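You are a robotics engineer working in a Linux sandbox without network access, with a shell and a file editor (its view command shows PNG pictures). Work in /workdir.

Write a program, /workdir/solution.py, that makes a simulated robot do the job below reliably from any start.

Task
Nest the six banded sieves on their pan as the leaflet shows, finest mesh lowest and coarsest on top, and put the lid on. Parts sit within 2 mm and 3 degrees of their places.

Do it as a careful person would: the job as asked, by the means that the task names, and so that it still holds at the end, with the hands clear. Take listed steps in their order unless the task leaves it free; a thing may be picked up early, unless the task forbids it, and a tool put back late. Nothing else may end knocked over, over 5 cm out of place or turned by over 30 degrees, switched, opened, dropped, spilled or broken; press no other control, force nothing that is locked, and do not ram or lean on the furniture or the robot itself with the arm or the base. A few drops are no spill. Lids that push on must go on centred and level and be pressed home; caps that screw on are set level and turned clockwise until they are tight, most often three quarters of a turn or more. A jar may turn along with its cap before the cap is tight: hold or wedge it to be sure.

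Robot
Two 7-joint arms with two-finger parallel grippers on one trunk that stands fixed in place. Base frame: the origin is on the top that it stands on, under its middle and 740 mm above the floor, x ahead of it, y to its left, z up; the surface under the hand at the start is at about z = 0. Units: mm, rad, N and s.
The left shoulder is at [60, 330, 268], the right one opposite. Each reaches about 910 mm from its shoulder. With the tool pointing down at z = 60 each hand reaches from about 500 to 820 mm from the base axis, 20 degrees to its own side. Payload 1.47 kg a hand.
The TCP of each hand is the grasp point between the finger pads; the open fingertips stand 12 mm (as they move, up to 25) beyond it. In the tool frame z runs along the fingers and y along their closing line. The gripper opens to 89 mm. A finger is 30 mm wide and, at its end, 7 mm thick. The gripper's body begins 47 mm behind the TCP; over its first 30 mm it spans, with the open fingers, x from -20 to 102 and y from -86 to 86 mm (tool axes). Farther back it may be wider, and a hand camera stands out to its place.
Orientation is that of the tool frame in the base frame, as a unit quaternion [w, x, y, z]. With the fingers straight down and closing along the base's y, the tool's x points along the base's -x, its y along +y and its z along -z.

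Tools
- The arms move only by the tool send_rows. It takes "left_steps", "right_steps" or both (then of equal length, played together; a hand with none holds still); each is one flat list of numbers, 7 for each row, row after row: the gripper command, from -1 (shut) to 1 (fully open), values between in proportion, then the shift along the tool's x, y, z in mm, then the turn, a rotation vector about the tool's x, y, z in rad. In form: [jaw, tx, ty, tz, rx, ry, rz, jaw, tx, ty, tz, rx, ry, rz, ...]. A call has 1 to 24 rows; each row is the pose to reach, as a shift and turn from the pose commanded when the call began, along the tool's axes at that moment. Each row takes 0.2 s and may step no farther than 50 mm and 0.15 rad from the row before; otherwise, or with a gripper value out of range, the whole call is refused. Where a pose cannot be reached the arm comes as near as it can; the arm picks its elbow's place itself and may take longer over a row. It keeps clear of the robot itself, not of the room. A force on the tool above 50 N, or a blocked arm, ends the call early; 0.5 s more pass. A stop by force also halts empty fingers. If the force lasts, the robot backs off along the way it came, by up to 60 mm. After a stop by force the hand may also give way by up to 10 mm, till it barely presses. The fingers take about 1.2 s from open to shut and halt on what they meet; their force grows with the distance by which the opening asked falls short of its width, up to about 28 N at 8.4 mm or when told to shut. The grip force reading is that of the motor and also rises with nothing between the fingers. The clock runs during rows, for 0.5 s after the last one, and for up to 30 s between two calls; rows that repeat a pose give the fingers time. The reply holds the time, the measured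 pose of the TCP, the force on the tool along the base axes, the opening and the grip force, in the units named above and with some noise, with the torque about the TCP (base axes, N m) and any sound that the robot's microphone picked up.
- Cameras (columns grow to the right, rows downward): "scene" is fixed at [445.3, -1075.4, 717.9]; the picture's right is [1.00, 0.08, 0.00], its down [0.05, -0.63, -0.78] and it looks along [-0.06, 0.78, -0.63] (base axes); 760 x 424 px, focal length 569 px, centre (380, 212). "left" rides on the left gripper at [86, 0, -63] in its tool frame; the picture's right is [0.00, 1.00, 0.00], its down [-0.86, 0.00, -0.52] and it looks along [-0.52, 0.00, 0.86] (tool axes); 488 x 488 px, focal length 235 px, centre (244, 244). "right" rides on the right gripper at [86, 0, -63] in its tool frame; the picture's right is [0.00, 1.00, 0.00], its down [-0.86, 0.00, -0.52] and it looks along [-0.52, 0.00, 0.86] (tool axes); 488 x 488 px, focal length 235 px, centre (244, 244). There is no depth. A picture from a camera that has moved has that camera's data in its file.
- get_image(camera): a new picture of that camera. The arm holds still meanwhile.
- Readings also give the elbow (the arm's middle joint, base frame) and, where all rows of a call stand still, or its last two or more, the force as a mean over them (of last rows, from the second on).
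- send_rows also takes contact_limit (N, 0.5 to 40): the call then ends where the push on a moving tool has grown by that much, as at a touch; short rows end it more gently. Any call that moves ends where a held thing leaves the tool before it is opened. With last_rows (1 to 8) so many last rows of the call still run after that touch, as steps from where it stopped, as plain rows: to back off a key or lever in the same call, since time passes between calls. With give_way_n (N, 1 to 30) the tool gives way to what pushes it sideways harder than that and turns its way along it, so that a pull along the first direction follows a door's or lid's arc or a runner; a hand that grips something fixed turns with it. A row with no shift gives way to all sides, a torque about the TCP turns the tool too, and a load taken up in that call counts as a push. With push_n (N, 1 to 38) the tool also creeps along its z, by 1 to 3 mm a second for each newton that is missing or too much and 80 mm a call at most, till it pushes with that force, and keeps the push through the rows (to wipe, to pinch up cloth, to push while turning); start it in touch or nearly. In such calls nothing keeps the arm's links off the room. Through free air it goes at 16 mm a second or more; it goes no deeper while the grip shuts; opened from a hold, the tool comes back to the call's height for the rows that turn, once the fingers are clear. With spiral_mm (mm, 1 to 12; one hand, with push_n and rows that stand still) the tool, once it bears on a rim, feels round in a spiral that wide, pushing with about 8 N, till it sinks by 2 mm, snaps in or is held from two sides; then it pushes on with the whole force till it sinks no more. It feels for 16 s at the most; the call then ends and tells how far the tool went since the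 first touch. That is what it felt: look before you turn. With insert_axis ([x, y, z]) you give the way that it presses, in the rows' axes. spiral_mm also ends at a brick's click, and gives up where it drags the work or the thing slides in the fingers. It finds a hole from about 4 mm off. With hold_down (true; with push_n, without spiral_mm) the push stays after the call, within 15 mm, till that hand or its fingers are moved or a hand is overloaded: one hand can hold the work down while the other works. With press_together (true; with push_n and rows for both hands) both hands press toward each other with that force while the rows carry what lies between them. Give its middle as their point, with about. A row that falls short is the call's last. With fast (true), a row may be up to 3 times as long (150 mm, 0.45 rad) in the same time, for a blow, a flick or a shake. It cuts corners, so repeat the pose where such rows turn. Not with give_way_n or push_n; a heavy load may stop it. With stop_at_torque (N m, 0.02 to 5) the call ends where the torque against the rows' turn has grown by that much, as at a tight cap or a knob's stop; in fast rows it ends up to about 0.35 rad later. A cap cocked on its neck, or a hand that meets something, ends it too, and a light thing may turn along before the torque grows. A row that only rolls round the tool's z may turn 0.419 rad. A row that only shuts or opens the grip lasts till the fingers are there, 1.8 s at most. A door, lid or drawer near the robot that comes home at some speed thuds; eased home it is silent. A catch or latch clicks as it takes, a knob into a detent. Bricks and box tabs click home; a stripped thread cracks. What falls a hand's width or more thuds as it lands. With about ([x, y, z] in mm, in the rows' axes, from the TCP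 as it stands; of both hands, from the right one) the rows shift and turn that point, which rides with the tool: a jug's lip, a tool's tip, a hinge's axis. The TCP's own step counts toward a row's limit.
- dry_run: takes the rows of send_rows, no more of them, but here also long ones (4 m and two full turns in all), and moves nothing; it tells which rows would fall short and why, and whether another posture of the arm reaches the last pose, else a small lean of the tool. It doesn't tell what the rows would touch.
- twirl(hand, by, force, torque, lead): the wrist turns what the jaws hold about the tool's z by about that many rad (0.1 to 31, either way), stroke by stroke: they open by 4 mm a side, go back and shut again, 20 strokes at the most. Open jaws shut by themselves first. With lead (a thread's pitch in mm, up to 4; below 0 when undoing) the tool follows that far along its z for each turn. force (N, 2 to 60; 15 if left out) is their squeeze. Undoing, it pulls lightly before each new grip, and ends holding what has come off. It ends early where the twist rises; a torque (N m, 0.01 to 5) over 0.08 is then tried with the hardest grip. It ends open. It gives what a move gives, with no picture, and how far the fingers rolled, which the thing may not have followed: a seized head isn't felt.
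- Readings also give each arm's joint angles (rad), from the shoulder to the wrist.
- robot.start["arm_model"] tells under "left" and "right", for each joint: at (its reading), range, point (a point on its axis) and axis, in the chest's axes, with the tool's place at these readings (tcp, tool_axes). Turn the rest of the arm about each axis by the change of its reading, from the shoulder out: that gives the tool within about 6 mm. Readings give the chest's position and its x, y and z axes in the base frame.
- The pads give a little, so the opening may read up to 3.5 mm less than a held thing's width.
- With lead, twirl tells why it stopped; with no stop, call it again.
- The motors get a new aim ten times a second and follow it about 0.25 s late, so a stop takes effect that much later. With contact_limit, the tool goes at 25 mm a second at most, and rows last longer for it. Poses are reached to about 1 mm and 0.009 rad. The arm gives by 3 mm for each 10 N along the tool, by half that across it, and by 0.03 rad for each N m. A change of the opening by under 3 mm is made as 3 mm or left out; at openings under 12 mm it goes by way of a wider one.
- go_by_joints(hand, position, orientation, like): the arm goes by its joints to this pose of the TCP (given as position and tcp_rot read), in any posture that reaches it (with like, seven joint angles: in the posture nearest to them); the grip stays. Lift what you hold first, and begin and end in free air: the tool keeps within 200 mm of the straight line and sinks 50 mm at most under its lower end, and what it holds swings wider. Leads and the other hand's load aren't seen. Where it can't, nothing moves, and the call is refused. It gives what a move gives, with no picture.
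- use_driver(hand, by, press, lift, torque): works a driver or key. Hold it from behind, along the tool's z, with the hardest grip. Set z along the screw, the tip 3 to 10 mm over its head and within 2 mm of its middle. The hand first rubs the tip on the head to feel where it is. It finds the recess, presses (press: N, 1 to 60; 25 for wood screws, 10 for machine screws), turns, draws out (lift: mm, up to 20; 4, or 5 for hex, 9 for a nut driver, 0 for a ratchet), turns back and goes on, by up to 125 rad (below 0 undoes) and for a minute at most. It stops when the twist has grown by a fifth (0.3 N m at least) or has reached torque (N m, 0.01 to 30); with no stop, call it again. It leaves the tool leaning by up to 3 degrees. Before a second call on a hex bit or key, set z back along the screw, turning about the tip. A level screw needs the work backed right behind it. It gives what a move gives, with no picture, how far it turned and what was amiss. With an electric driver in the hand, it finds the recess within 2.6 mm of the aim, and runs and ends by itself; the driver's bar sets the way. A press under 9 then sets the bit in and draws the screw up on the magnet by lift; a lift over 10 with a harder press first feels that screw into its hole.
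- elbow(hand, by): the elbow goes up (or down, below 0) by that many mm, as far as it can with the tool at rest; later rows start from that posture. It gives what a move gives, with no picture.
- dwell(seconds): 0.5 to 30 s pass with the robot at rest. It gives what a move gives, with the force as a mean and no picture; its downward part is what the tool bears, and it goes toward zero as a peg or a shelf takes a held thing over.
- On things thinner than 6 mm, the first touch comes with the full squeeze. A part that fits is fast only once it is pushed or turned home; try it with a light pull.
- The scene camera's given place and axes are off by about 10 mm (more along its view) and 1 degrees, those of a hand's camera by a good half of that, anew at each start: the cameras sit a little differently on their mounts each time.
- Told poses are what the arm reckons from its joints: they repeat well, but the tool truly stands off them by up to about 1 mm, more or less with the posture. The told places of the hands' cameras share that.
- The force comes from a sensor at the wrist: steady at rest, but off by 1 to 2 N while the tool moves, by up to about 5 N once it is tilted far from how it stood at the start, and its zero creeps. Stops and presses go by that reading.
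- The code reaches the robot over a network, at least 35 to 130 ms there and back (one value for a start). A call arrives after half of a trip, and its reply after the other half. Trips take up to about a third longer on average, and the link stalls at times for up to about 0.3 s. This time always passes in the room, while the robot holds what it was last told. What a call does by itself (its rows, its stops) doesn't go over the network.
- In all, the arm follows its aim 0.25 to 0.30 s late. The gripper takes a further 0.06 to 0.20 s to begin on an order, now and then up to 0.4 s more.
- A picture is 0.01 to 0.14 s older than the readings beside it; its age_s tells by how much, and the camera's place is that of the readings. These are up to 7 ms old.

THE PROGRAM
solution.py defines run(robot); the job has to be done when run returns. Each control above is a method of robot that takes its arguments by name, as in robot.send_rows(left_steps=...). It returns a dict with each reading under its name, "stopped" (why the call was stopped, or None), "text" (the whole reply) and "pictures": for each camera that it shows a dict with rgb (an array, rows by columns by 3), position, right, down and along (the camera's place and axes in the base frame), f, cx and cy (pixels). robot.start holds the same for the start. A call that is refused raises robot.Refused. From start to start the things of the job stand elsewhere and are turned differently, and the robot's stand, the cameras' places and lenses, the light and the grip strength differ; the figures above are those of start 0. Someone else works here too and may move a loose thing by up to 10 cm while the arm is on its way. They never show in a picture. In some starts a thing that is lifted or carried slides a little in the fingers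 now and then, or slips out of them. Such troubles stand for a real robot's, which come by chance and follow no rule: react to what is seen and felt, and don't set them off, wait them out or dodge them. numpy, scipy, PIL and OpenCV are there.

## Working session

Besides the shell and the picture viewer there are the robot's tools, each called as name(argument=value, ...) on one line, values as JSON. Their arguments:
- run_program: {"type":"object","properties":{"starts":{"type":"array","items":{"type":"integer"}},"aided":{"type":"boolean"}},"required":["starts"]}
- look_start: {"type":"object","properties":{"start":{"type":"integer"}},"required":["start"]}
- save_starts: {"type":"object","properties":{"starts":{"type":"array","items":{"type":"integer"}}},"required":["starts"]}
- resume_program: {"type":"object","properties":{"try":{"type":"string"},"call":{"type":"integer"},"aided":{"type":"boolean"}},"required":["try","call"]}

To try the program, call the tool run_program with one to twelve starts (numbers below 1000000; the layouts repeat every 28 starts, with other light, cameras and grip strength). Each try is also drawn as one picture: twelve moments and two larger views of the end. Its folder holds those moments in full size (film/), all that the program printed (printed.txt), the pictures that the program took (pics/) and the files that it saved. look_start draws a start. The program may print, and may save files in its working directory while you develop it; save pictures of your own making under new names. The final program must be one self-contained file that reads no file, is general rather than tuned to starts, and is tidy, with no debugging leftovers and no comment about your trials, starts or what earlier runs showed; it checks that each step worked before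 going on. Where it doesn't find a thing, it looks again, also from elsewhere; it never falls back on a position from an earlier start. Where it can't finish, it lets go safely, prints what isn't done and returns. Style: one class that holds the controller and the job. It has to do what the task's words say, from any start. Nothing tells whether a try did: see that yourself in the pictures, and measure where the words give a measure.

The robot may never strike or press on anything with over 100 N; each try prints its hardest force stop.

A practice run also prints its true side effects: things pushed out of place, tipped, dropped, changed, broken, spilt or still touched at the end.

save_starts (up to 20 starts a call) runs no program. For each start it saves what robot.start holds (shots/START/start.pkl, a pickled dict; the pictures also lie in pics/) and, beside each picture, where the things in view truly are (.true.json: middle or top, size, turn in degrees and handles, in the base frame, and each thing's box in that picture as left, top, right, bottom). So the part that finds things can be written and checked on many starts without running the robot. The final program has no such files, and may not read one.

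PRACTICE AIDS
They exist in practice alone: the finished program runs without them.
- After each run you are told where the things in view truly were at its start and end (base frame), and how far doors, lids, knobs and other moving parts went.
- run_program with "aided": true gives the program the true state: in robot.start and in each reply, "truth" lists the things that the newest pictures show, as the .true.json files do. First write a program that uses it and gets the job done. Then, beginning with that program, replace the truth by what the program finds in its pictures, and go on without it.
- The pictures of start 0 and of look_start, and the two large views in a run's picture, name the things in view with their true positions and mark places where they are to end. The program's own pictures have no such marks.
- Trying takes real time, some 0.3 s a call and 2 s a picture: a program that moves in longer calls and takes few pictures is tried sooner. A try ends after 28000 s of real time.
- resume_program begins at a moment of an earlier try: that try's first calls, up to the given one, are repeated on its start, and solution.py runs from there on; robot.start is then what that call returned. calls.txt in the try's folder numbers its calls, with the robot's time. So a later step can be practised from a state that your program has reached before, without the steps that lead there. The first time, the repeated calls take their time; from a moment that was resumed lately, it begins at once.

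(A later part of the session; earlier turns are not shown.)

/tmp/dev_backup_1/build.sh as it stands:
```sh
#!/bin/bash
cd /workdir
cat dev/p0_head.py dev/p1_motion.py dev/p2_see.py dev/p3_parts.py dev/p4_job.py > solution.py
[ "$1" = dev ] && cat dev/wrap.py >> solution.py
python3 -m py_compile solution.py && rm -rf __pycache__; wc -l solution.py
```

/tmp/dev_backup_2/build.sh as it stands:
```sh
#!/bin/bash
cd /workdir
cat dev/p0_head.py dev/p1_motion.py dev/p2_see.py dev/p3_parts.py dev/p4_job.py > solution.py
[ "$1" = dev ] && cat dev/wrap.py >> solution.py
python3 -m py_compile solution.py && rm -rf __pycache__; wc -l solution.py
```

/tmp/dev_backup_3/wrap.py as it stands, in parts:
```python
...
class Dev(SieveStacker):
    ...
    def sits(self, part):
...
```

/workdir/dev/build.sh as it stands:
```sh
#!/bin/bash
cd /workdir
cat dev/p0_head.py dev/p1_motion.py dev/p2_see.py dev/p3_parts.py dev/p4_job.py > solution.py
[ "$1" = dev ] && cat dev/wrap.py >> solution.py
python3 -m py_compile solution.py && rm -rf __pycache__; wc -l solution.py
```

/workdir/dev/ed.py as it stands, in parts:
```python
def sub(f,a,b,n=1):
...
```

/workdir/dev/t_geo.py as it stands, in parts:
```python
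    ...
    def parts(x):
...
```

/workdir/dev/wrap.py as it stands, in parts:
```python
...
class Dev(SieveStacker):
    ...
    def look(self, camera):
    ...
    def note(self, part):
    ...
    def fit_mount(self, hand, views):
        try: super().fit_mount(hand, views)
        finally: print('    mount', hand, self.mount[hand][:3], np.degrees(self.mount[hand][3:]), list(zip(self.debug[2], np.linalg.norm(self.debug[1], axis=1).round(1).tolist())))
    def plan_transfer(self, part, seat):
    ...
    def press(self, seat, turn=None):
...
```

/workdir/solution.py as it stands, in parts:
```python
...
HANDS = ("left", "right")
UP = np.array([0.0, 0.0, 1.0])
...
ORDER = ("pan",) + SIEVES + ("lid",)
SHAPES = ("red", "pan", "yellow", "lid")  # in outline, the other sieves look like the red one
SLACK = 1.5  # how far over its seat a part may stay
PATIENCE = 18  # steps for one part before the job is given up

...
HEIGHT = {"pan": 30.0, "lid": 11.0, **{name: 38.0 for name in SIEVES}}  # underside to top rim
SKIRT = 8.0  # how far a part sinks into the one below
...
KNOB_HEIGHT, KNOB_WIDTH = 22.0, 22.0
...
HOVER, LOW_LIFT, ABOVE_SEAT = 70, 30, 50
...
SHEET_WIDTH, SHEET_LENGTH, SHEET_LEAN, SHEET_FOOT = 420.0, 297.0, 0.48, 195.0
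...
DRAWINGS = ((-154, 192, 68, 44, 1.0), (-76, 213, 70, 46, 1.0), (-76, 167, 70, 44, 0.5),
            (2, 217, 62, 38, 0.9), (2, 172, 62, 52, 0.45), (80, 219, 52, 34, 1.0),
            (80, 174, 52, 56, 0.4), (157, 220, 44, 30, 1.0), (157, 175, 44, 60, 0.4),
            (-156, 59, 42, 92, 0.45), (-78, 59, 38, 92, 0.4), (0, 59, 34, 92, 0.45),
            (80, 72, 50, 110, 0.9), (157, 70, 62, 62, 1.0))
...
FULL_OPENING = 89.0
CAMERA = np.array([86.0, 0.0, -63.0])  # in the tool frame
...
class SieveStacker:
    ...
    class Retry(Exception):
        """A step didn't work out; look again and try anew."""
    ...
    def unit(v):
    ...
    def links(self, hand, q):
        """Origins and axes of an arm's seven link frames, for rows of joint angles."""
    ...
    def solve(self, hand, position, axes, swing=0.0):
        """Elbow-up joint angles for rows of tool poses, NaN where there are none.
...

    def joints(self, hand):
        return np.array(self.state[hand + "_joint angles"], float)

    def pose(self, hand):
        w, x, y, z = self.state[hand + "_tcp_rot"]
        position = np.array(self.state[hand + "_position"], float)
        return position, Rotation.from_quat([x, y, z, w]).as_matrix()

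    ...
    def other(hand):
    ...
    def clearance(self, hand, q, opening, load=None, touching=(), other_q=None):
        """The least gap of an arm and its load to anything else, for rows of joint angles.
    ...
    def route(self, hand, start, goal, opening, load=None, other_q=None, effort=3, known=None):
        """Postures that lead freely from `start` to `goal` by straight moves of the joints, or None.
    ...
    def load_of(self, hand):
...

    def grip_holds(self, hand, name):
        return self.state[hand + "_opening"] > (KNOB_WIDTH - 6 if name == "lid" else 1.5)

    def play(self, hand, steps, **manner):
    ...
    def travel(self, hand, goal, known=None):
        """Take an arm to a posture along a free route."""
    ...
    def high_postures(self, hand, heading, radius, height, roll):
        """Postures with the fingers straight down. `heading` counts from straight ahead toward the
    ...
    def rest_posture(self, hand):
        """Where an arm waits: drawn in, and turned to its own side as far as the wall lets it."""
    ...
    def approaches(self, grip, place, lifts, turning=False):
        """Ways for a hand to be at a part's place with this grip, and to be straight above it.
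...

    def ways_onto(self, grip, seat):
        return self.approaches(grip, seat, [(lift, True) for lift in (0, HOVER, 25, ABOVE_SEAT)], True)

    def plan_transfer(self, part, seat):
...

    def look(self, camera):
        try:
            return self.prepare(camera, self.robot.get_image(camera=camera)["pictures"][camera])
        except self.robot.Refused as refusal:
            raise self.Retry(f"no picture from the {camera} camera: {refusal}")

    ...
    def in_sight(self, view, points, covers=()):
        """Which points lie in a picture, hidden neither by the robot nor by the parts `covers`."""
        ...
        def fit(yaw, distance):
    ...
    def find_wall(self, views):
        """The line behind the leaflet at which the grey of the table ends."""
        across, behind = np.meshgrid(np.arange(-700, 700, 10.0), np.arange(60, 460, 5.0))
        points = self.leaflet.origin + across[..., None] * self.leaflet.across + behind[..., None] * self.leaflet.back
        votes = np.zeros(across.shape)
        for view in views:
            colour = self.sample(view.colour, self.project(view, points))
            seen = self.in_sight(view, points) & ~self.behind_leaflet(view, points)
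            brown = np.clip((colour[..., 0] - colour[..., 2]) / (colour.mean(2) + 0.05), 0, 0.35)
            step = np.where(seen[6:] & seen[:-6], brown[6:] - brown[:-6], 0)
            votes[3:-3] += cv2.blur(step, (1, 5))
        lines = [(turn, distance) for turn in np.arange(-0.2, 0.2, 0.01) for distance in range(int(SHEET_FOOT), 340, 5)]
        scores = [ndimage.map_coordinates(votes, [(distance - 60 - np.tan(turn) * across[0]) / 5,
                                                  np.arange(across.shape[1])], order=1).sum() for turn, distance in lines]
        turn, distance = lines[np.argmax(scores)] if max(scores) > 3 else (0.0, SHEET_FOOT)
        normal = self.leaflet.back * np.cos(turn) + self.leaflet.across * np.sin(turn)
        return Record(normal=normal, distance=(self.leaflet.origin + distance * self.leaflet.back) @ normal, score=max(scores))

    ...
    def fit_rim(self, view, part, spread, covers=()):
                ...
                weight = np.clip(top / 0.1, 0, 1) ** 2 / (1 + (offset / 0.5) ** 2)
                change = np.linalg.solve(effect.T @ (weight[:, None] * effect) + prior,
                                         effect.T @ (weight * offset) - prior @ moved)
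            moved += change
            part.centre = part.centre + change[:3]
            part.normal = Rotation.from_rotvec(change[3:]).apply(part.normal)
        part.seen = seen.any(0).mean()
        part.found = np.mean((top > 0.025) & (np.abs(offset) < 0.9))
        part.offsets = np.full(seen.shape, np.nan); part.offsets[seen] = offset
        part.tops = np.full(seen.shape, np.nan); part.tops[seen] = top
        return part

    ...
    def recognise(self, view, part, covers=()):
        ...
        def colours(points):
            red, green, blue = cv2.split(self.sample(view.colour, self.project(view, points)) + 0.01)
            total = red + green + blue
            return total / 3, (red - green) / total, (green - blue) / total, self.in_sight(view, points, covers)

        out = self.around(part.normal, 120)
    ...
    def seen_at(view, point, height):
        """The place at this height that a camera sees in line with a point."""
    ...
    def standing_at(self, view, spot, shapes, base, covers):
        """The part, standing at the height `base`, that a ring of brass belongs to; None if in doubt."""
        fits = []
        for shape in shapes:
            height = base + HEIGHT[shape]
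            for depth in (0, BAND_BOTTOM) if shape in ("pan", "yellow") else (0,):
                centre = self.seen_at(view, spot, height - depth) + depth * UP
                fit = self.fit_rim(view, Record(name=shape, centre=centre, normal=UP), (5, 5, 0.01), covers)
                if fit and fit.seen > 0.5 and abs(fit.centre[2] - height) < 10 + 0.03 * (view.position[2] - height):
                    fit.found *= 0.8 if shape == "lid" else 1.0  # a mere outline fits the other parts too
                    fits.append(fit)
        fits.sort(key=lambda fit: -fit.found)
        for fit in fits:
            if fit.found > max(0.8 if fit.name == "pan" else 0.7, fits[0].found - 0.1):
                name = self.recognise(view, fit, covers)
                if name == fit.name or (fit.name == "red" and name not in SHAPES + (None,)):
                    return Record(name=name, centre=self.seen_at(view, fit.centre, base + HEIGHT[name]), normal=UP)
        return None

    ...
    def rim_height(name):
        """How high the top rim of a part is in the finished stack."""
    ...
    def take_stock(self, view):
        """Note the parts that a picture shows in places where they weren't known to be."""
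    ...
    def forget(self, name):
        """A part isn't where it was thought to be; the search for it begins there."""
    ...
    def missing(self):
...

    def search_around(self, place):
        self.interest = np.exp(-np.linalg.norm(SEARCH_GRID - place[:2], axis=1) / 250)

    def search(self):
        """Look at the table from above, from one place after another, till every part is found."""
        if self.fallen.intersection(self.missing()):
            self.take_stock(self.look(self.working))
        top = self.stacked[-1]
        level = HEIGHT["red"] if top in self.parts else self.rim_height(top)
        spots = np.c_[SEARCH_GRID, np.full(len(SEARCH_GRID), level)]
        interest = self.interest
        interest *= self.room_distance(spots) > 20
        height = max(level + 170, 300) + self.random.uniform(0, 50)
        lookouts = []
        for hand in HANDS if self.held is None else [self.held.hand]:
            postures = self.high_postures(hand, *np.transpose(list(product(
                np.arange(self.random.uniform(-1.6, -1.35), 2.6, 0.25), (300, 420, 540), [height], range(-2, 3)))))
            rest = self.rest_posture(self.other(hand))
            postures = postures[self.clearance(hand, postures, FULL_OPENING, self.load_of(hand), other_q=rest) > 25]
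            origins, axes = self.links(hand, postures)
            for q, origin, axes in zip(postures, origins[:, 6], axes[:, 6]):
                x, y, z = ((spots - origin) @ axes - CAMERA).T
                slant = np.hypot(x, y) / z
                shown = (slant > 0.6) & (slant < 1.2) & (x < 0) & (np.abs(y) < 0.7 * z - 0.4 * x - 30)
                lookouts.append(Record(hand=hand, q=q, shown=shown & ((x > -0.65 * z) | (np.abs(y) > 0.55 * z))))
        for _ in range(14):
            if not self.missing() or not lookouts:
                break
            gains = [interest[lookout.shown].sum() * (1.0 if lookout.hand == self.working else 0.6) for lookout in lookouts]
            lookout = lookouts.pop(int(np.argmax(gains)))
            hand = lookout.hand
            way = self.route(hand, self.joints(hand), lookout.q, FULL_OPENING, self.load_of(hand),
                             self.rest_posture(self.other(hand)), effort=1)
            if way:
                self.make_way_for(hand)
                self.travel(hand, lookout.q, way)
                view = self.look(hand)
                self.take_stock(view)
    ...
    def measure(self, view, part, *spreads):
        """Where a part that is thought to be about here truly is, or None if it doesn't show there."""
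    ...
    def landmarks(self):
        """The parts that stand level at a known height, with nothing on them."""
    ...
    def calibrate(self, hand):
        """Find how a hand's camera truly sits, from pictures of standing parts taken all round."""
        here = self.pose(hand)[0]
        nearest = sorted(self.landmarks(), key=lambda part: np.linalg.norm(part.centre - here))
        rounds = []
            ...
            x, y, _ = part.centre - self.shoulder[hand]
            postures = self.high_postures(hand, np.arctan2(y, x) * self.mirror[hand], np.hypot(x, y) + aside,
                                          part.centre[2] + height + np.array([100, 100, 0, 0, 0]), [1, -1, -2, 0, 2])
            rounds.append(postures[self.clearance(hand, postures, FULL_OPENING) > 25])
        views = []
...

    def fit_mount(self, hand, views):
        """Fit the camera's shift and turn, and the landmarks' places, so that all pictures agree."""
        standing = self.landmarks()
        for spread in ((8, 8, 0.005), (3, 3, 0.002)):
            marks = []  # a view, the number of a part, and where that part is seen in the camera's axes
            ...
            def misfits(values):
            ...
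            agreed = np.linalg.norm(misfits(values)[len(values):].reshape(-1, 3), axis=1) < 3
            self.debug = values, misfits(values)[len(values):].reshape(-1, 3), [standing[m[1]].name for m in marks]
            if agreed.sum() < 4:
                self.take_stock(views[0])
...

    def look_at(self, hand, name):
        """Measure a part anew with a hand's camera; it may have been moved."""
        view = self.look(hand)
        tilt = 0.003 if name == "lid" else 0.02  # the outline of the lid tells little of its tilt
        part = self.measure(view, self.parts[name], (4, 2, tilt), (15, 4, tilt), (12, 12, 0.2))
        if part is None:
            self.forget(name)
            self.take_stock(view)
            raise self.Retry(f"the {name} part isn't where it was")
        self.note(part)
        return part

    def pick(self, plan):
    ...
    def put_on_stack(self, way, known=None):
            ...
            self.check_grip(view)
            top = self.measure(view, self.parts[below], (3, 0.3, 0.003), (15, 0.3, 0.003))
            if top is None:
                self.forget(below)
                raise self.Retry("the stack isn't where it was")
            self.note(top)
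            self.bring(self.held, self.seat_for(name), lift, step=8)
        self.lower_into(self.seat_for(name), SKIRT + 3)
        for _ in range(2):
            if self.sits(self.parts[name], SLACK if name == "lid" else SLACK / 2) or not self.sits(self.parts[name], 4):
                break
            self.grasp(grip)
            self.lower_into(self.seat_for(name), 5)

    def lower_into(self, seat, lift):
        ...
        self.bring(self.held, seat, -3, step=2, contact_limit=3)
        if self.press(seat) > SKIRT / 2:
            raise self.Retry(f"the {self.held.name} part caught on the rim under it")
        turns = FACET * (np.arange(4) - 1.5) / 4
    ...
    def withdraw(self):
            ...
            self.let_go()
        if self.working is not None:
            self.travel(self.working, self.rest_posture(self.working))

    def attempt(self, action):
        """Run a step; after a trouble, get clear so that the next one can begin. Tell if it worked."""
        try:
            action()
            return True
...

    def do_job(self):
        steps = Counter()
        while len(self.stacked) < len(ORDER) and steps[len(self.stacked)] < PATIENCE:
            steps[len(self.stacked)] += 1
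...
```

View /tmp/a.png

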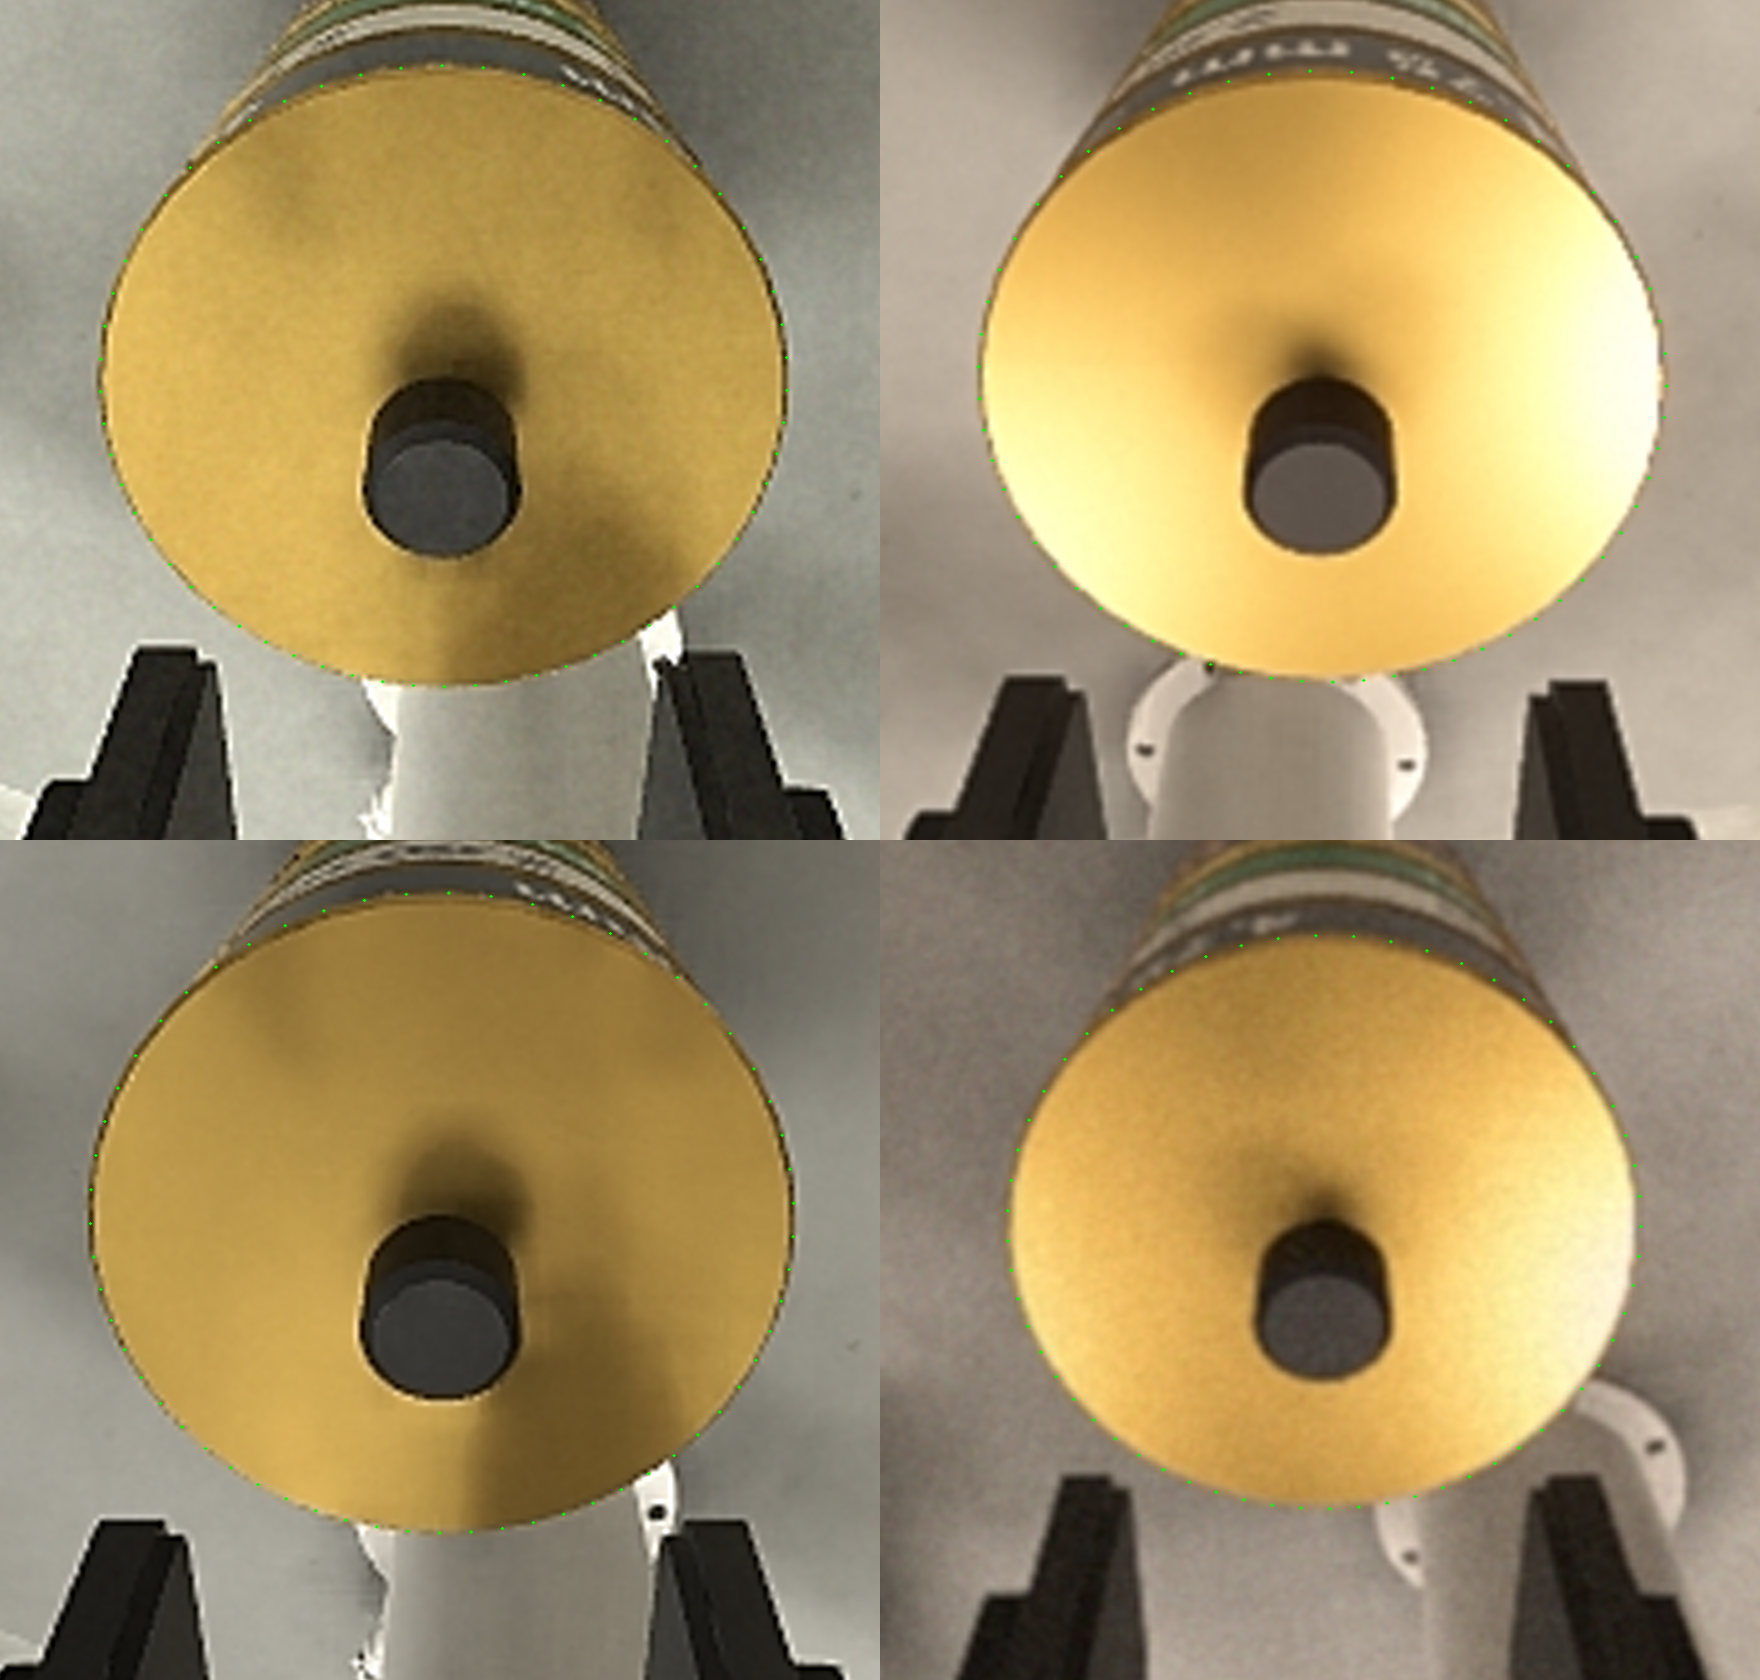

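```bash
cd /workdir; cp -r dev /tmp/dev_backup_4; cat dev/ed.py; cat > /tmp/e.py <<'E'
exec(open('dev/ed.py').read())
sub(p4,'''    def look_at(self, hand, name):
        """Measure a part anew with a hand's camera; it may have been moved."""
        view = self.look(hand)
        tilt = 0.003 if name == "lid" else 0.02  # the outline of the lid tells little of its tilt
        part = self.measure(view, self.parts[name], (4, 2, tilt), (15, 4, tilt), (12, 12, 0.2))
        if part is None:
            self.forget(name)
            self.take_stock(view)
            raise self.Retry(f"the {name} part isn't where it was")
        self.note(part)
        return part
''','''    def confirm(self, view, name, *spreads):
        """Measure a known part anew; if it has been moved, the way to it has to be planned again."""
        expected = self.parts[name]
        part = self.measure(view, expected, *spreads)
        if part is None:
            self.forget(name)
            self.take_stock(view)
        else:
            self.note(part)
        if part is None or np.linalg.norm(part.centre - expected.centre) > LEEWAY:
            raise self.Retry(f"the {name} part isn't where it was")
        return part

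    def look_at(self, hand, name):
        """Measure the part that a hand is over."""
        tilt = 0.003 if name == "lid" else 0.02  # the outline of the lid tells little of its tilt
        return self.confirm(self.look(hand), name, (4, 2, tilt), (15, 4, tilt), (12, 12, 0.2))
''')
sub(p4,'''            top = self.measure(view, self.parts[below], (3, 0.3, 0.003), (15, 0.3, 0.003))
            if top is None:
                self.forget(below)
                raise self.Retry("the stack isn't where it was")
            self.note(top)
''','''            self.confirm(view, below, (3, 0.3, 0.003), (15, 0.3, 0.003))
''')
sub(p4,'''        for _ in range(2):
            if self.sits(self.parts[name], SLACK if name == "lid" else SLACK / 2) or not self.sits(self.parts[name], 4):
                break
''','''        for _ in range(2):
            part = self.parts[name]
            if self.sits(part, LID_FLUSH if name == "lid" else FLUSH) or not self.sits(part, SKIRT / 2):
                break
''')
sub(p4,'''        if self.press(seat) > SKIRT / 2:
            raise self.Retry(f"the {self.held.name} part caught on the rim under it")''','''        if abs(self.press(seat)) > SKIRT / 2:
            raise self.Retry(f"the {self.held.name} part didn't find its seat")''')
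sub(p0,'''SLACK = 1.5  # how far over its seat a part may stay
''','''SLACK = 2.0  # how far over its seat a part may stay
FLUSH, LID_FLUSH = 0.75, 1.5  # a part that shows higher over its seat than this is seated again
LEEWAY = 10.0  # how far from its known place a part may be for a planned way to hold
''')
sub(p4,'''        if self.working is not None:
            self.travel(self.working, self.rest_posture(self.working))
''','''        if self.working is not None:
            hand = self.working
            position, axes = self.pose(hand)
            above = self.solve(hand, position + 2 * HOVER * UP, axes)[0]
            free = self.clearance(hand, above, FULL_OPENING)[0] > 25
            self.travel(hand, above if free else self.rest_posture(hand))
''')
sub(p4,'''            self.debug = values, misfits(values)[len(values):].reshape(-1, 3), [standing[m[1]].name for m in marks]
''','')
sub(p3,'''        part.offsets = np.full(seen.shape, np.nan); part.offsets[seen] = offset
        part.tops = np.full(seen.shape, np.nan); part.tops[seen] = top
''','')
sub(p2,'''        return Record(normal=normal, distance=(self.leaflet.origin + distance * self.leaflet.back) @ normal, score=max(scores))''',
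'''        return Record(normal=normal, distance=(self.leaflet.origin + distance * self.leaflet.back) @ normal)''')
sub('dev/wrap.py',''', list(zip(self.debug[2], np.linalg.norm(self.debug[1], axis=1).round(1).tolist())))''',')')
E
python3 /tmp/e.py && dev/build.sh && awk 'length>110 {print FILENAME": "FNR": "length}' solution.py | wc -l; awk 'length>120 {print FNR": "length": "$0}' solution.py; python3 -m pyflakes solution.py 2>&1 | head; python3 -m pycodestyle --version
```

```text
def sub(f,a,b,n=1):
    s=open(f).read(); assert s.count(a)>=1,(f,a); assert n!=1 or s.count(a)==1,(f,a,s.count(a)); open(f,'w').write(s.replace(a,b))
p0,p1,p2,p3,p4=['dev/p0_head.py','dev/p1_motion.py','dev/p2_see.py','dev/p3_parts.py','dev/p4_job.py']
1225 solution.py
27
74: 124: MAST = np.array([(0, 0, 10, 52), (0, 0, 55, 50), (58, 12, 102, 24), (58, -12, 102, 24), (25, 0, 102, 32), (-70, 0, 110, 45),
607: 122:                                                   np.arange(across.shape[1])], order=1).sum() for turn, distance in lines]
899: 124:             gains = [interest[lookout.shown].sum() * (1.0 if lookout.hand == self.working else 0.6) for lookout in lookouts]
python3.13: No module named pyflakes
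python3.13: No module named pycodestyle
```

```bash
cd /workdir; for f in dev/p[0-4]_*.py; do awk -v f=$f 'length>110 {print f":"FNR": "$0}' $f; done; python3 - <<'E'
import ast
t=ast.parse(open('/workdir/solution.py').read())
c=[n for n in t.body if isinstance(n,ast.ClassDef)][0]
print([ (f.name,len(f.body)) for f in c.body if isinstance(f,ast.FunctionDef) and not ast.get_docstring(f)])
src=open('/workdir/solution.py').read()
import re
for f in c.body:
    if isinstance(f,ast.FunctionDef) and len(re.findall(r'\.'+f.name+r'\b',src))==0: print('unused',f.name)
for n in t.body:
    if isinstance(n,ast.Assign):
        for x in ast.walk(n.targets[0]):
            if isinstance(x,ast.Name) and len(re.findall(r'\b'+x.id+r'\b',src))<2: print('unused const',x.id)
E
```

```text
dev/p0_head.py:74: MAST = np.array([(0, 0, 10, 52), (0, 0, 55, 50), (58, 12, 102, 24), (58, -12, 102, 24), (25, 0, 102, 32), (-70, 0, 110, 45),
dev/p1_motion.py:182:         radius, heading = np.hypot(*(tool - self.shoulder[hand])[:, :2].T), ends[:, 0] + ends[:, 2] * np.cos(ends[:, 1])
dev/p1_motion.py:203:                 blocked = [leg for leg in zip(path, path[1:]) if leg not in tested and not free(*nodes[list(leg)])]
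dev/p1_motion.py:337:         cost = (60 / (np.clip(gap, 0, 40) + 4) - np.minimum(gap, 0) + 4 * np.abs(swing) + 0.3 * np.abs(q[:, 6]) ** 2
dev/p1_motion.py:353:                     picks = self.approaches(grip, part, [(0, False), (LOW_LIFT, True), (HOVER, lift == HOVER)])
dev/p1_motion.py:362:             plan.carry = self.route(hand, plan.pick.q[plan.lift], plan.put.q[ABOVE_SEAT], 5.0, plan.grip, rest, effort)
dev/p2_see.py:79:         pattern = sum(ink * (np.abs(x - a) < w / 2) * (np.abs(up[:, :1] - b) < h / 2) for a, b, w, h, ink in DRAWINGS)
dev/p2_see.py:120:         points = self.leaflet.origin + across[..., None] * self.leaflet.across + behind[..., None] * self.leaflet.back
dev/p2_see.py:128:         lines = [(turn, distance) for turn in np.arange(-0.2, 0.2, 0.01) for distance in range(int(SHEET_FOOT), 340, 5)]
dev/p2_see.py:130:                                                   np.arange(across.shape[1])], order=1).sum() for turn, distance in lines]
dev/p3_parts.py:21:         return points, np.array([-side, side]), np.array([walled, never]), self.in_sight(view, points, covers) & shown
dev/p3_parts.py:47:                 shape = np.linalg.cholesky(np.linalg.inv(effect.T @ effect / len(effect) / width ** 2 + prior))
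dev/p3_parts.py:91:             return total / 3, (red - green) / total, (green - blue) / total, self.in_sight(view, points, covers)
dev/p3_parts.py:102:             knob_light, _, knob_yellow, _ = colours(part.centre + 0.7 * KNOB_HEIGHT * part.normal + 4 * out[None])
dev/p3_parts.py:114:         lettering = 2 * np.log(light[3:6].mean(0) / light[[0, -1]].mean(0))[seen].mean()  # lighter than the band
dev/p3_parts.py:163:                 if fit and fit.seen > 0.5 and abs(fit.centre[2] - height) < 10 + 0.03 * (view.position[2] - height):
dev/p3_parts.py:171:                     return Record(name=name, centre=self.seen_at(view, fit.centre, base + HEIGHT[name]), normal=UP)
dev/p4_job.py:49:                 self.parts[name] = Record(name=name, centre=np.r_[part.centre[:2], self.rim_height(name)], normal=UP)
dev/p4_job.py:59:         return [name for name in ORDER if name not in self.parts and (self.held is None or name != self.held.name)]
dev/p4_job.py:77:                 np.arange(self.random.uniform(-1.6, -1.35), 2.6, 0.25), (300, 420, 540), [height], range(-2, 3)))))
dev/p4_job.py:79:             postures = postures[self.clearance(hand, postures, FULL_OPENING, self.load_of(hand), other_q=rest) > 25]
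dev/p4_job.py:85:                 lookouts.append(Record(hand=hand, q=q, shown=shown & ((x > -0.65 * z) | (np.abs(y) > 0.55 * z))))
dev/p4_job.py:89:             gains = [interest[lookout.shown].sum() * (1.0 if lookout.hand == self.working else 0.6) for lookout in lookouts]
dev/p4_job.py:126:                                           part.centre[2] + height + np.array([100, 100, 0, 0, 0]), [1, -1, -2, 0, 2])
dev/p4_job.py:166:                 standing[number].centre = np.r_[values[6 + 2 * number:8 + 2 * number], standing[number].centre[2]]
dev/p4_job.py:174:         return Record(name=self.held.name, centre=position + axes @ self.held.centre, normal=axes @ self.held.normal)
dev/p4_job.py:265:         """Ease the held part into a seat from this height, and let go at the turn at which it sinks deepest."""
[('__init__', 23), ('unit', 1), ('joints', 1), ('pose', 3), ('other', 1), ('load_of', 1), ('grip_holds', 1), ('rise', 1), ('set_opening', 1), ('opening_for', 1), ('ways_onto', 1), ('look', 1), ('project', 2), ('missing', 1), ('search_around', 1), ('do_job', 4)]
unused __init__
```

```bash
cd /workdir; cat > /tmp/e.py <<'E'
exec(open('dev/ed.py').read())
sub(p0,'''MAST = np.array([(0, 0, 10, 52), (0, 0, 55, 50), (58, 12, 102, 24), (58, -12, 102, 24), (25, 0, 102, 32), (-70, 0, 110, 45),
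                 (-110, 0, 820, 110)]
''','''MAST = np.array([(0, 0, 10, 52), (0, 0, 55, 50), (58, 12, 102, 24), (58, -12, 102, 24),
                 (25, 0, 102, 32), (-70, 0, 110, 45), (-110, 0, 820, 110)]
''')
sub(p1,'''        radius, heading = np.hypot(*(tool - self.shoulder[hand])[:, :2].T), ends[:, 0] + ends[:, 2] * np.cos(ends[:, 1])
''','''        radius = np.hypot(*(tool - self.shoulder[hand])[:, :2].T)
        heading = ends[:, 0] + ends[:, 2] * np.cos(ends[:, 1])
''')
sub(p1,'''                blocked = [leg for leg in zip(path, path[1:]) if leg not in tested and not free(*nodes[list(leg)])]
                tested.update(zip(path, path[1:]))
''','''                legs = list(zip(path, path[1:]))
                blocked = [leg for leg in legs if leg not in tested and not free(*nodes[list(leg)])]
                tested.update(legs)
''')
sub(p1,'''        cost = (60 / (np.clip(gap, 0, 40) + 4) - np.minimum(gap, 0) + 4 * np.abs(swing) + 0.3 * np.abs(q[:, 6]) ** 2
                + 8 * np.maximum(q[:, 3] - 2.85, 0) + 3 * np.maximum(1.2 - q[:, 3], 0))
''','''        cost = 60 / (np.clip(gap, 0, 40) + 4) - np.minimum(gap, 0)  # for a tight place
        cost += 4 * np.abs(swing) + 0.3 * q[:, 6] ** 2  # for a twisted wrist
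        cost += 8 * np.maximum(q[:, 3] - 2.85, 0) + 3 * np.maximum(1.2 - q[:, 3], 0)  # folded or stretched
''')
sub(p1,'''                    picks = self.approaches(grip, part, [(0, False), (LOW_LIFT, True), (HOVER, lift == HOVER)])
                    for pick, put in product(picks[:12], puts[:6]):
''','''                    lifts = [(0, False), (LOW_LIFT, True), (HOVER, lift == HOVER)]
                    for pick, put in product(self.approaches(grip, part, lifts)[:12], puts[:6]):
''')
sub(p1,'''            plan.carry = self.route(hand, plan.pick.q[plan.lift], plan.put.q[ABOVE_SEAT], 5.0, plan.grip, rest, effort)
''','''            plan.carry = self.route(
                hand, plan.pick.q[plan.lift], plan.put.q[ABOVE_SEAT], 5.0, plan.grip, rest, effort)
''')
sub(p1,'''    def joints(self, hand):
''','''    def joints(self, hand):
        """An arm's joint angles, as last read."""
''')
sub(p1,'''    def pose(self, hand):
''','''    def pose(self, hand):
        """A tool's position and axes, as last read."""
''')
sub(p1,'''    def grip_holds(self, hand, name):
''','''    def grip_holds(self, hand, name):
        """Whether something as thick as this part keeps the shut fingers apart."""
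''')
sub(p1,'''    def ways_onto(self, grip, seat):
''','''    def ways_onto(self, grip, seat):
        """The ways to lower a part in this grip into a seat."""
''')
sub(p2,'''    def look(self, camera):
''','''    def look(self, camera):
        """A new picture, prepared for measuring."""
''')
sub(p2,'''        pattern = sum(ink * (np.abs(x - a) < w / 2) * (np.abs(up[:, :1] - b) < h / 2) for a, b, w, h, ink in DRAWINGS)
''','''        pattern = sum(ink * (np.abs(x - a) < w / 2) * (np.abs(up[:, :1] - b) < h / 2)
                      for a, b, w, h, ink in DRAWINGS)
''')
sub(p2,'''        points = self.leaflet.origin + across[..., None] * self.leaflet.across + behind[..., None] * self.leaflet.back
''','''        points = self.leaflet.origin + np.dstack([across, behind]) @ [self.leaflet.across, self.leaflet.back]
''')
sub(p2,'''        lines = [(turn, distance) for turn in np.arange(-0.2, 0.2, 0.01) for distance in range(int(SHEET_FOOT), 340, 5)]
        scores = [ndimage.map_coordinates(votes, [(distance - 60 - np.tan(turn) * across[0]) / 5,
                                                  np.arange(across.shape[1])], order=1).sum() for turn, distance in lines]
''','''        lines = list(product(np.arange(-0.2, 0.2, 0.01), range(int(SHEET_FOOT), 340, 5)))
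        columns = np.arange(across.shape[1])
        scores = [ndimage.map_coordinates(votes, [(distance - 60 - np.tan(turn) * across[0]) / 5, columns],
                                          order=1).sum() for turn, distance in lines]
''')
sub(p3,'''        return points, np.array([-side, side]), np.array([walled, never]), self.in_sight(view, points, covers) & shown
''','''        seen = self.in_sight(view, points, covers) & shown
        return points, np.array([-side, side]), np.array([walled, never]), seen
''')
sub(p3,'''                shape = np.linalg.cholesky(np.linalg.inv(effect.T @ effect / len(effect) / width ** 2 + prior))
''','''                stiffness = effect.T @ effect / len(effect) / width ** 2 + prior
                shape = np.linalg.cholesky(np.linalg.inv(stiffness))
''')
sub(p3,'''            total = red + green + blue
            return total / 3, (red - green) / total, (green - blue) / total, self.in_sight(view, points, covers)
''','''            total, seen = red + green + blue, self.in_sight(view, points, covers)
            return total / 3, (red - green) / total, (green - blue) / total, seen
''')
sub(p3,'''            knob_light, _, knob_yellow, _ = colours(part.centre + 0.7 * KNOB_HEIGHT * part.normal + 4 * out[None])
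''','''            knob = part.centre + 0.7 * KNOB_HEIGHT * part.normal + 4 * out[None]
            knob_light, _, knob_yellow, _ = colours(knob)
''')
sub(p3,'''        lettering = 2 * np.log(light[3:6].mean(0) / light[[0, -1]].mean(0))[seen].mean()  # lighter than the band
''','''        # The lettering is lighter than a black band, and darker than a white one.
        lettering = 2 * np.log(light[3:6].mean(0) / light[[0, -1]].mean(0))[seen].mean()
''')
sub(p3,'''            height = base + HEIGHT[shape]
''','''            height = base + HEIGHT[shape]
            doubt = 10 + 0.03 * (view.position[2] - height)
''')
sub(p3,'''abs(fit.centre[2] - height) < 10 + 0.03 * (view.position[2] - height):''','''abs(fit.centre[2] - height) < doubt:''')
sub(p3,'''                    return Record(name=name, centre=self.seen_at(view, fit.centre, base + HEIGHT[name]), normal=UP)
''','''                    centre = self.seen_at(view, fit.centre, base + HEIGHT[name])
                    return Record(name=name, centre=centre, normal=UP)
''')
sub(p4,'''                self.parts[name] = Record(name=name, centre=np.r_[part.centre[:2], self.rim_height(name)], normal=UP)
''','''                centre = np.r_[part.centre[:2], self.rim_height(name)]
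                self.parts[name] = Record(name=name, centre=centre, normal=UP)
''')
sub(p4,'''        return [name for name in ORDER if name not in self.parts and (self.held is None or name != self.held.name)]
''','''        """The parts whose places aren't known."""
        held = self.held and self.held.name
        return [name for name in ORDER if name not in self.parts and name != held]
''')
sub(p4,'''    def search_around(self, place):
''','''    def search_around(self, place):
        """Have the next search begin around this place."""
''')
sub(p4,'''        height = max(level + 170, 300) + self.random.uniform(0, 50)
        lookouts = []
        for hand in HANDS if self.held is None else [self.held.hand]:
            postures = self.high_postures(hand, *np.transpose(list(product(
                np.arange(self.random.uniform(-1.6, -1.35), 2.6, 0.25), (300, 420, 540), [height], range(-2, 3)))))
            rest = self.rest_posture(self.other(hand))
            postures = postures[self.clearance(hand, postures, FULL_OPENING, self.load_of(hand), other_q=rest) > 25]
            origins, axes = self.links(hand, postures)
            for q, origin, axes in zip(postures, origins[:, 6], axes[:, 6]):
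                x, y, z = ((spots - origin) @ axes - CAMERA).T
                slant = np.hypot(x, y) / z
                shown = (slant > 0.6) & (slant < 1.2) & (x < 0) & (np.abs(y) < 0.7 * z - 0.4 * x - 30)
                lookouts.append(Record(hand=hand, q=q, shown=shown & ((x > -0.65 * z) | (np.abs(y) > 0.55 * z))))
        for _ in range(14):
            if not self.missing() or not lookouts:
                break
            gains = [interest[lookout.shown].sum() * (1.0 if lookout.hand == self.working else 0.6) for lookout in lookouts]
''','''        height = max(level + 170, 300) + self.random.uniform(0, 50)
        hands = HANDS if self.held is None else [self.held.hand]
        lookouts = [lookout for hand in hands for lookout in self.lookouts(hand, height, spots)]
        for _ in range(14):
            if not self.missing() or not lookouts:
                break
            gains = [interest[lookout.shown].sum() * (1.0 if lookout.hand == self.working else 0.6)
                     for lookout in lookouts]
''')
sub(p4,'''    def search(self):
''','''    def lookouts(self, hand, height, spots):
        """Free postures at this height, each with the spots whose band its camera shows past the fingers."""
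        headings = np.arange(self.random.uniform(-1.6, -1.35), 2.6, 0.25)
        options = list(product(headings, (300, 420, 540), [height], range(-2, 3)))
        postures = self.high_postures(hand, *np.transpose(options))
        rest = self.rest_posture(self.other(hand))
        gaps = self.clearance(hand, postures, FULL_OPENING, self.load_of(hand), other_q=rest)
        postures = postures[gaps > 25]
        origins, frames = self.links(hand, postures)
        for q, origin, axes in zip(postures, origins[:, 6], frames[:, 6]):
            x, y, z = ((spots - origin) @ axes - CAMERA).T
            slant = np.hypot(x, y) / z
            shown = (slant > 0.6) & (slant < 1.2) & (x < 0) & (np.abs(y) < 0.7 * z - 0.4 * x - 30)
            yield Record(hand=hand, q=q, shown=shown & ((x > -0.65 * z) | (np.abs(y) > 0.55 * z)))

    def search(self):
''')
sub(p4,'''            postures = self.high_postures(hand, np.arctan2(y, x) * self.mirror[hand], np.hypot(x, y) + aside,
                                          part.centre[2] + height + np.array([100, 100, 0, 0, 0]), [1, -1, -2, 0, 2])
''','''            heights = part.centre[2] + height + np.array([100, 100, 0, 0, 0])
            postures = self.high_postures(hand, np.arctan2(y, x) * self.mirror[hand], np.hypot(x, y) + aside,
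                                          heights, [1, -1, -2, 0, 2])
''')
sub(p4,'''                standing[number].centre = np.r_[values[6 + 2 * number:8 + 2 * number], standing[number].centre[2]]
''','''                standing[number].centre = centre_of(number, values)
''')
sub(p4,'''                    centre = np.r_[values[6 + 2 * number:8 + 2 * number], standing[number].centre[2]]
                    miss, sight = (centre - view.position) @ view.axes - seen, self.unit(seen)
''','''                    miss = (centre_of(number, values) - view.position) @ view.axes - seen
                    sight = self.unit(seen)
''')
sub(p4,'''        standing = self.landmarks()
        for spread in ((8''','''        def centre_of(number, values):
            return np.r_[values[6 + 2 * number:8 + 2 * number], standing[number].centre[2]]

        standing = self.landmarks()
        for spread in ((8''')
sub(p4,'''        return Record(name=self.held.name, centre=position + axes @ self.held.centre, normal=axes @ self.held.normal)
''','''        return Record(name=self.held.name, centre=position + axes @ self.held.centre,
                      normal=axes @ self.held.normal)
''')
sub(p4,'''"""Ease the held part into a seat from this height, and let go at the turn at which it sinks deepest."""''',
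'''"""Ease the held part into a seat from this height; let go at the turn at which it sinks deepest."""''')
sub(p4,'''    def do_job(self):
''','''    def do_job(self):
        """Build the stack part by part, get clear, and tell how far the job has come."""
''')
E
python3 /tmp/e.py && dev/build.sh && awk 'length>110 {print FNR": "length": "$0}' solution.py; cat dev/t_sight.py | head -40; time python3 dev/t_sight.py 2>&1 | tail -20
```

```text
1258 solution.py
exec(open('dev/lib.py').read())
for i in DEV:
    J,s=fresh(i); J.leaflet=true_leaflet(things(i)['sieve stack leaflet']); P=true_parts(i)
    for c in HANDS:
        v=J.prepare(c,s['pictures'][c]); t=time.time(); S=J.sightings(v); t=time.time()-t
        hit={p.name for p in S}
        miss=['%s(%.2f,%.1f)'%(k,J.rim_edges(v,p,())[3][0].mean(),np.hypot(*(p.centre-v.position)[:2])/(v.position[2]-38)) for k,p in P.items() if k not in hit and J.rim_edges(v,p,())[3][0].mean()>.5]
        print(i,c,'; '.join('%s f%s e%.0f'%(p.name,p.name[:0],np.linalg.norm(p.centre-P[p.name].centre)) for p in S),'MISS',*miss,'%.1fs'%t)
3 left lid f e5 MISS red(1.00,0.1) 1.3s
3 right lid f e2; yellow f e6 MISS white(1.00,0.2) 0.8s
4 left pan f e2; green f e2 MISS black(1.00,0.1) 0.9s
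4 right lid f e8; white f e7; yellow f e11 MISS 0.7s
5 left red f e9; green f e6; yellow f e9 MISS blue(1.00,0.2) 1.2s
5 right lid f e5 MISS red(0.62,1.8) 0.5s
6 left red f e6; black f e2; blue f e4 MISS 0.8s
6 right lid f e11; red f e19; pan f e19 MISS white(0.59,0.3) 0.9s
7 left pan f e3; blue f e3; green f e5; yellow f e3 MISS 1.0s
7 right lid f e5; red f e2; white f e3 MISS 0.6s
9 left lid f e3 MISS red(0.89,0.2) 0.9s
9 right lid f e7; yellow f e5 MISS white(0.71,0.3) 0.6s
10 left green f e9 MISS 1.3s
10 right pan f e12; lid f e8; red f e11; green f e15 MISS yellow(1.00,0.3) 1.2s
11 left red f e6; lid f e8 MISS 0.7s
11 right lid f e6; pan f e1; yellow f e2 MISS white(1.00,0.1) 1.0s
12 left red f e5; green f e5 MISS black(1.00,0.1) 0.5s
12 right lid f e5; red f e5 MISS 0.7s
13 left  MISS green(0.81,0.3) black(1.00,0.3) 1.2s
13 right white f e15; yellow f e19 MISS lid(0.79,2.0) 0.4s
real	0m23.083s
user	0m45.408s
sys	0m0.392s
```

```bash
cd /workdir; sed -i "s/part isn't where it was\")/part isn't where it was expected\")/" dev/p4_job.py; grep -n "where it was" dev/p4_job.py; dev/build.sh dev
```

```text
53:        """A part isn't where it was thought to be; the search for it begins there."""
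217:            raise self.Retry(f"the {name} part isn't where it was expected")
1323 solution.py
```

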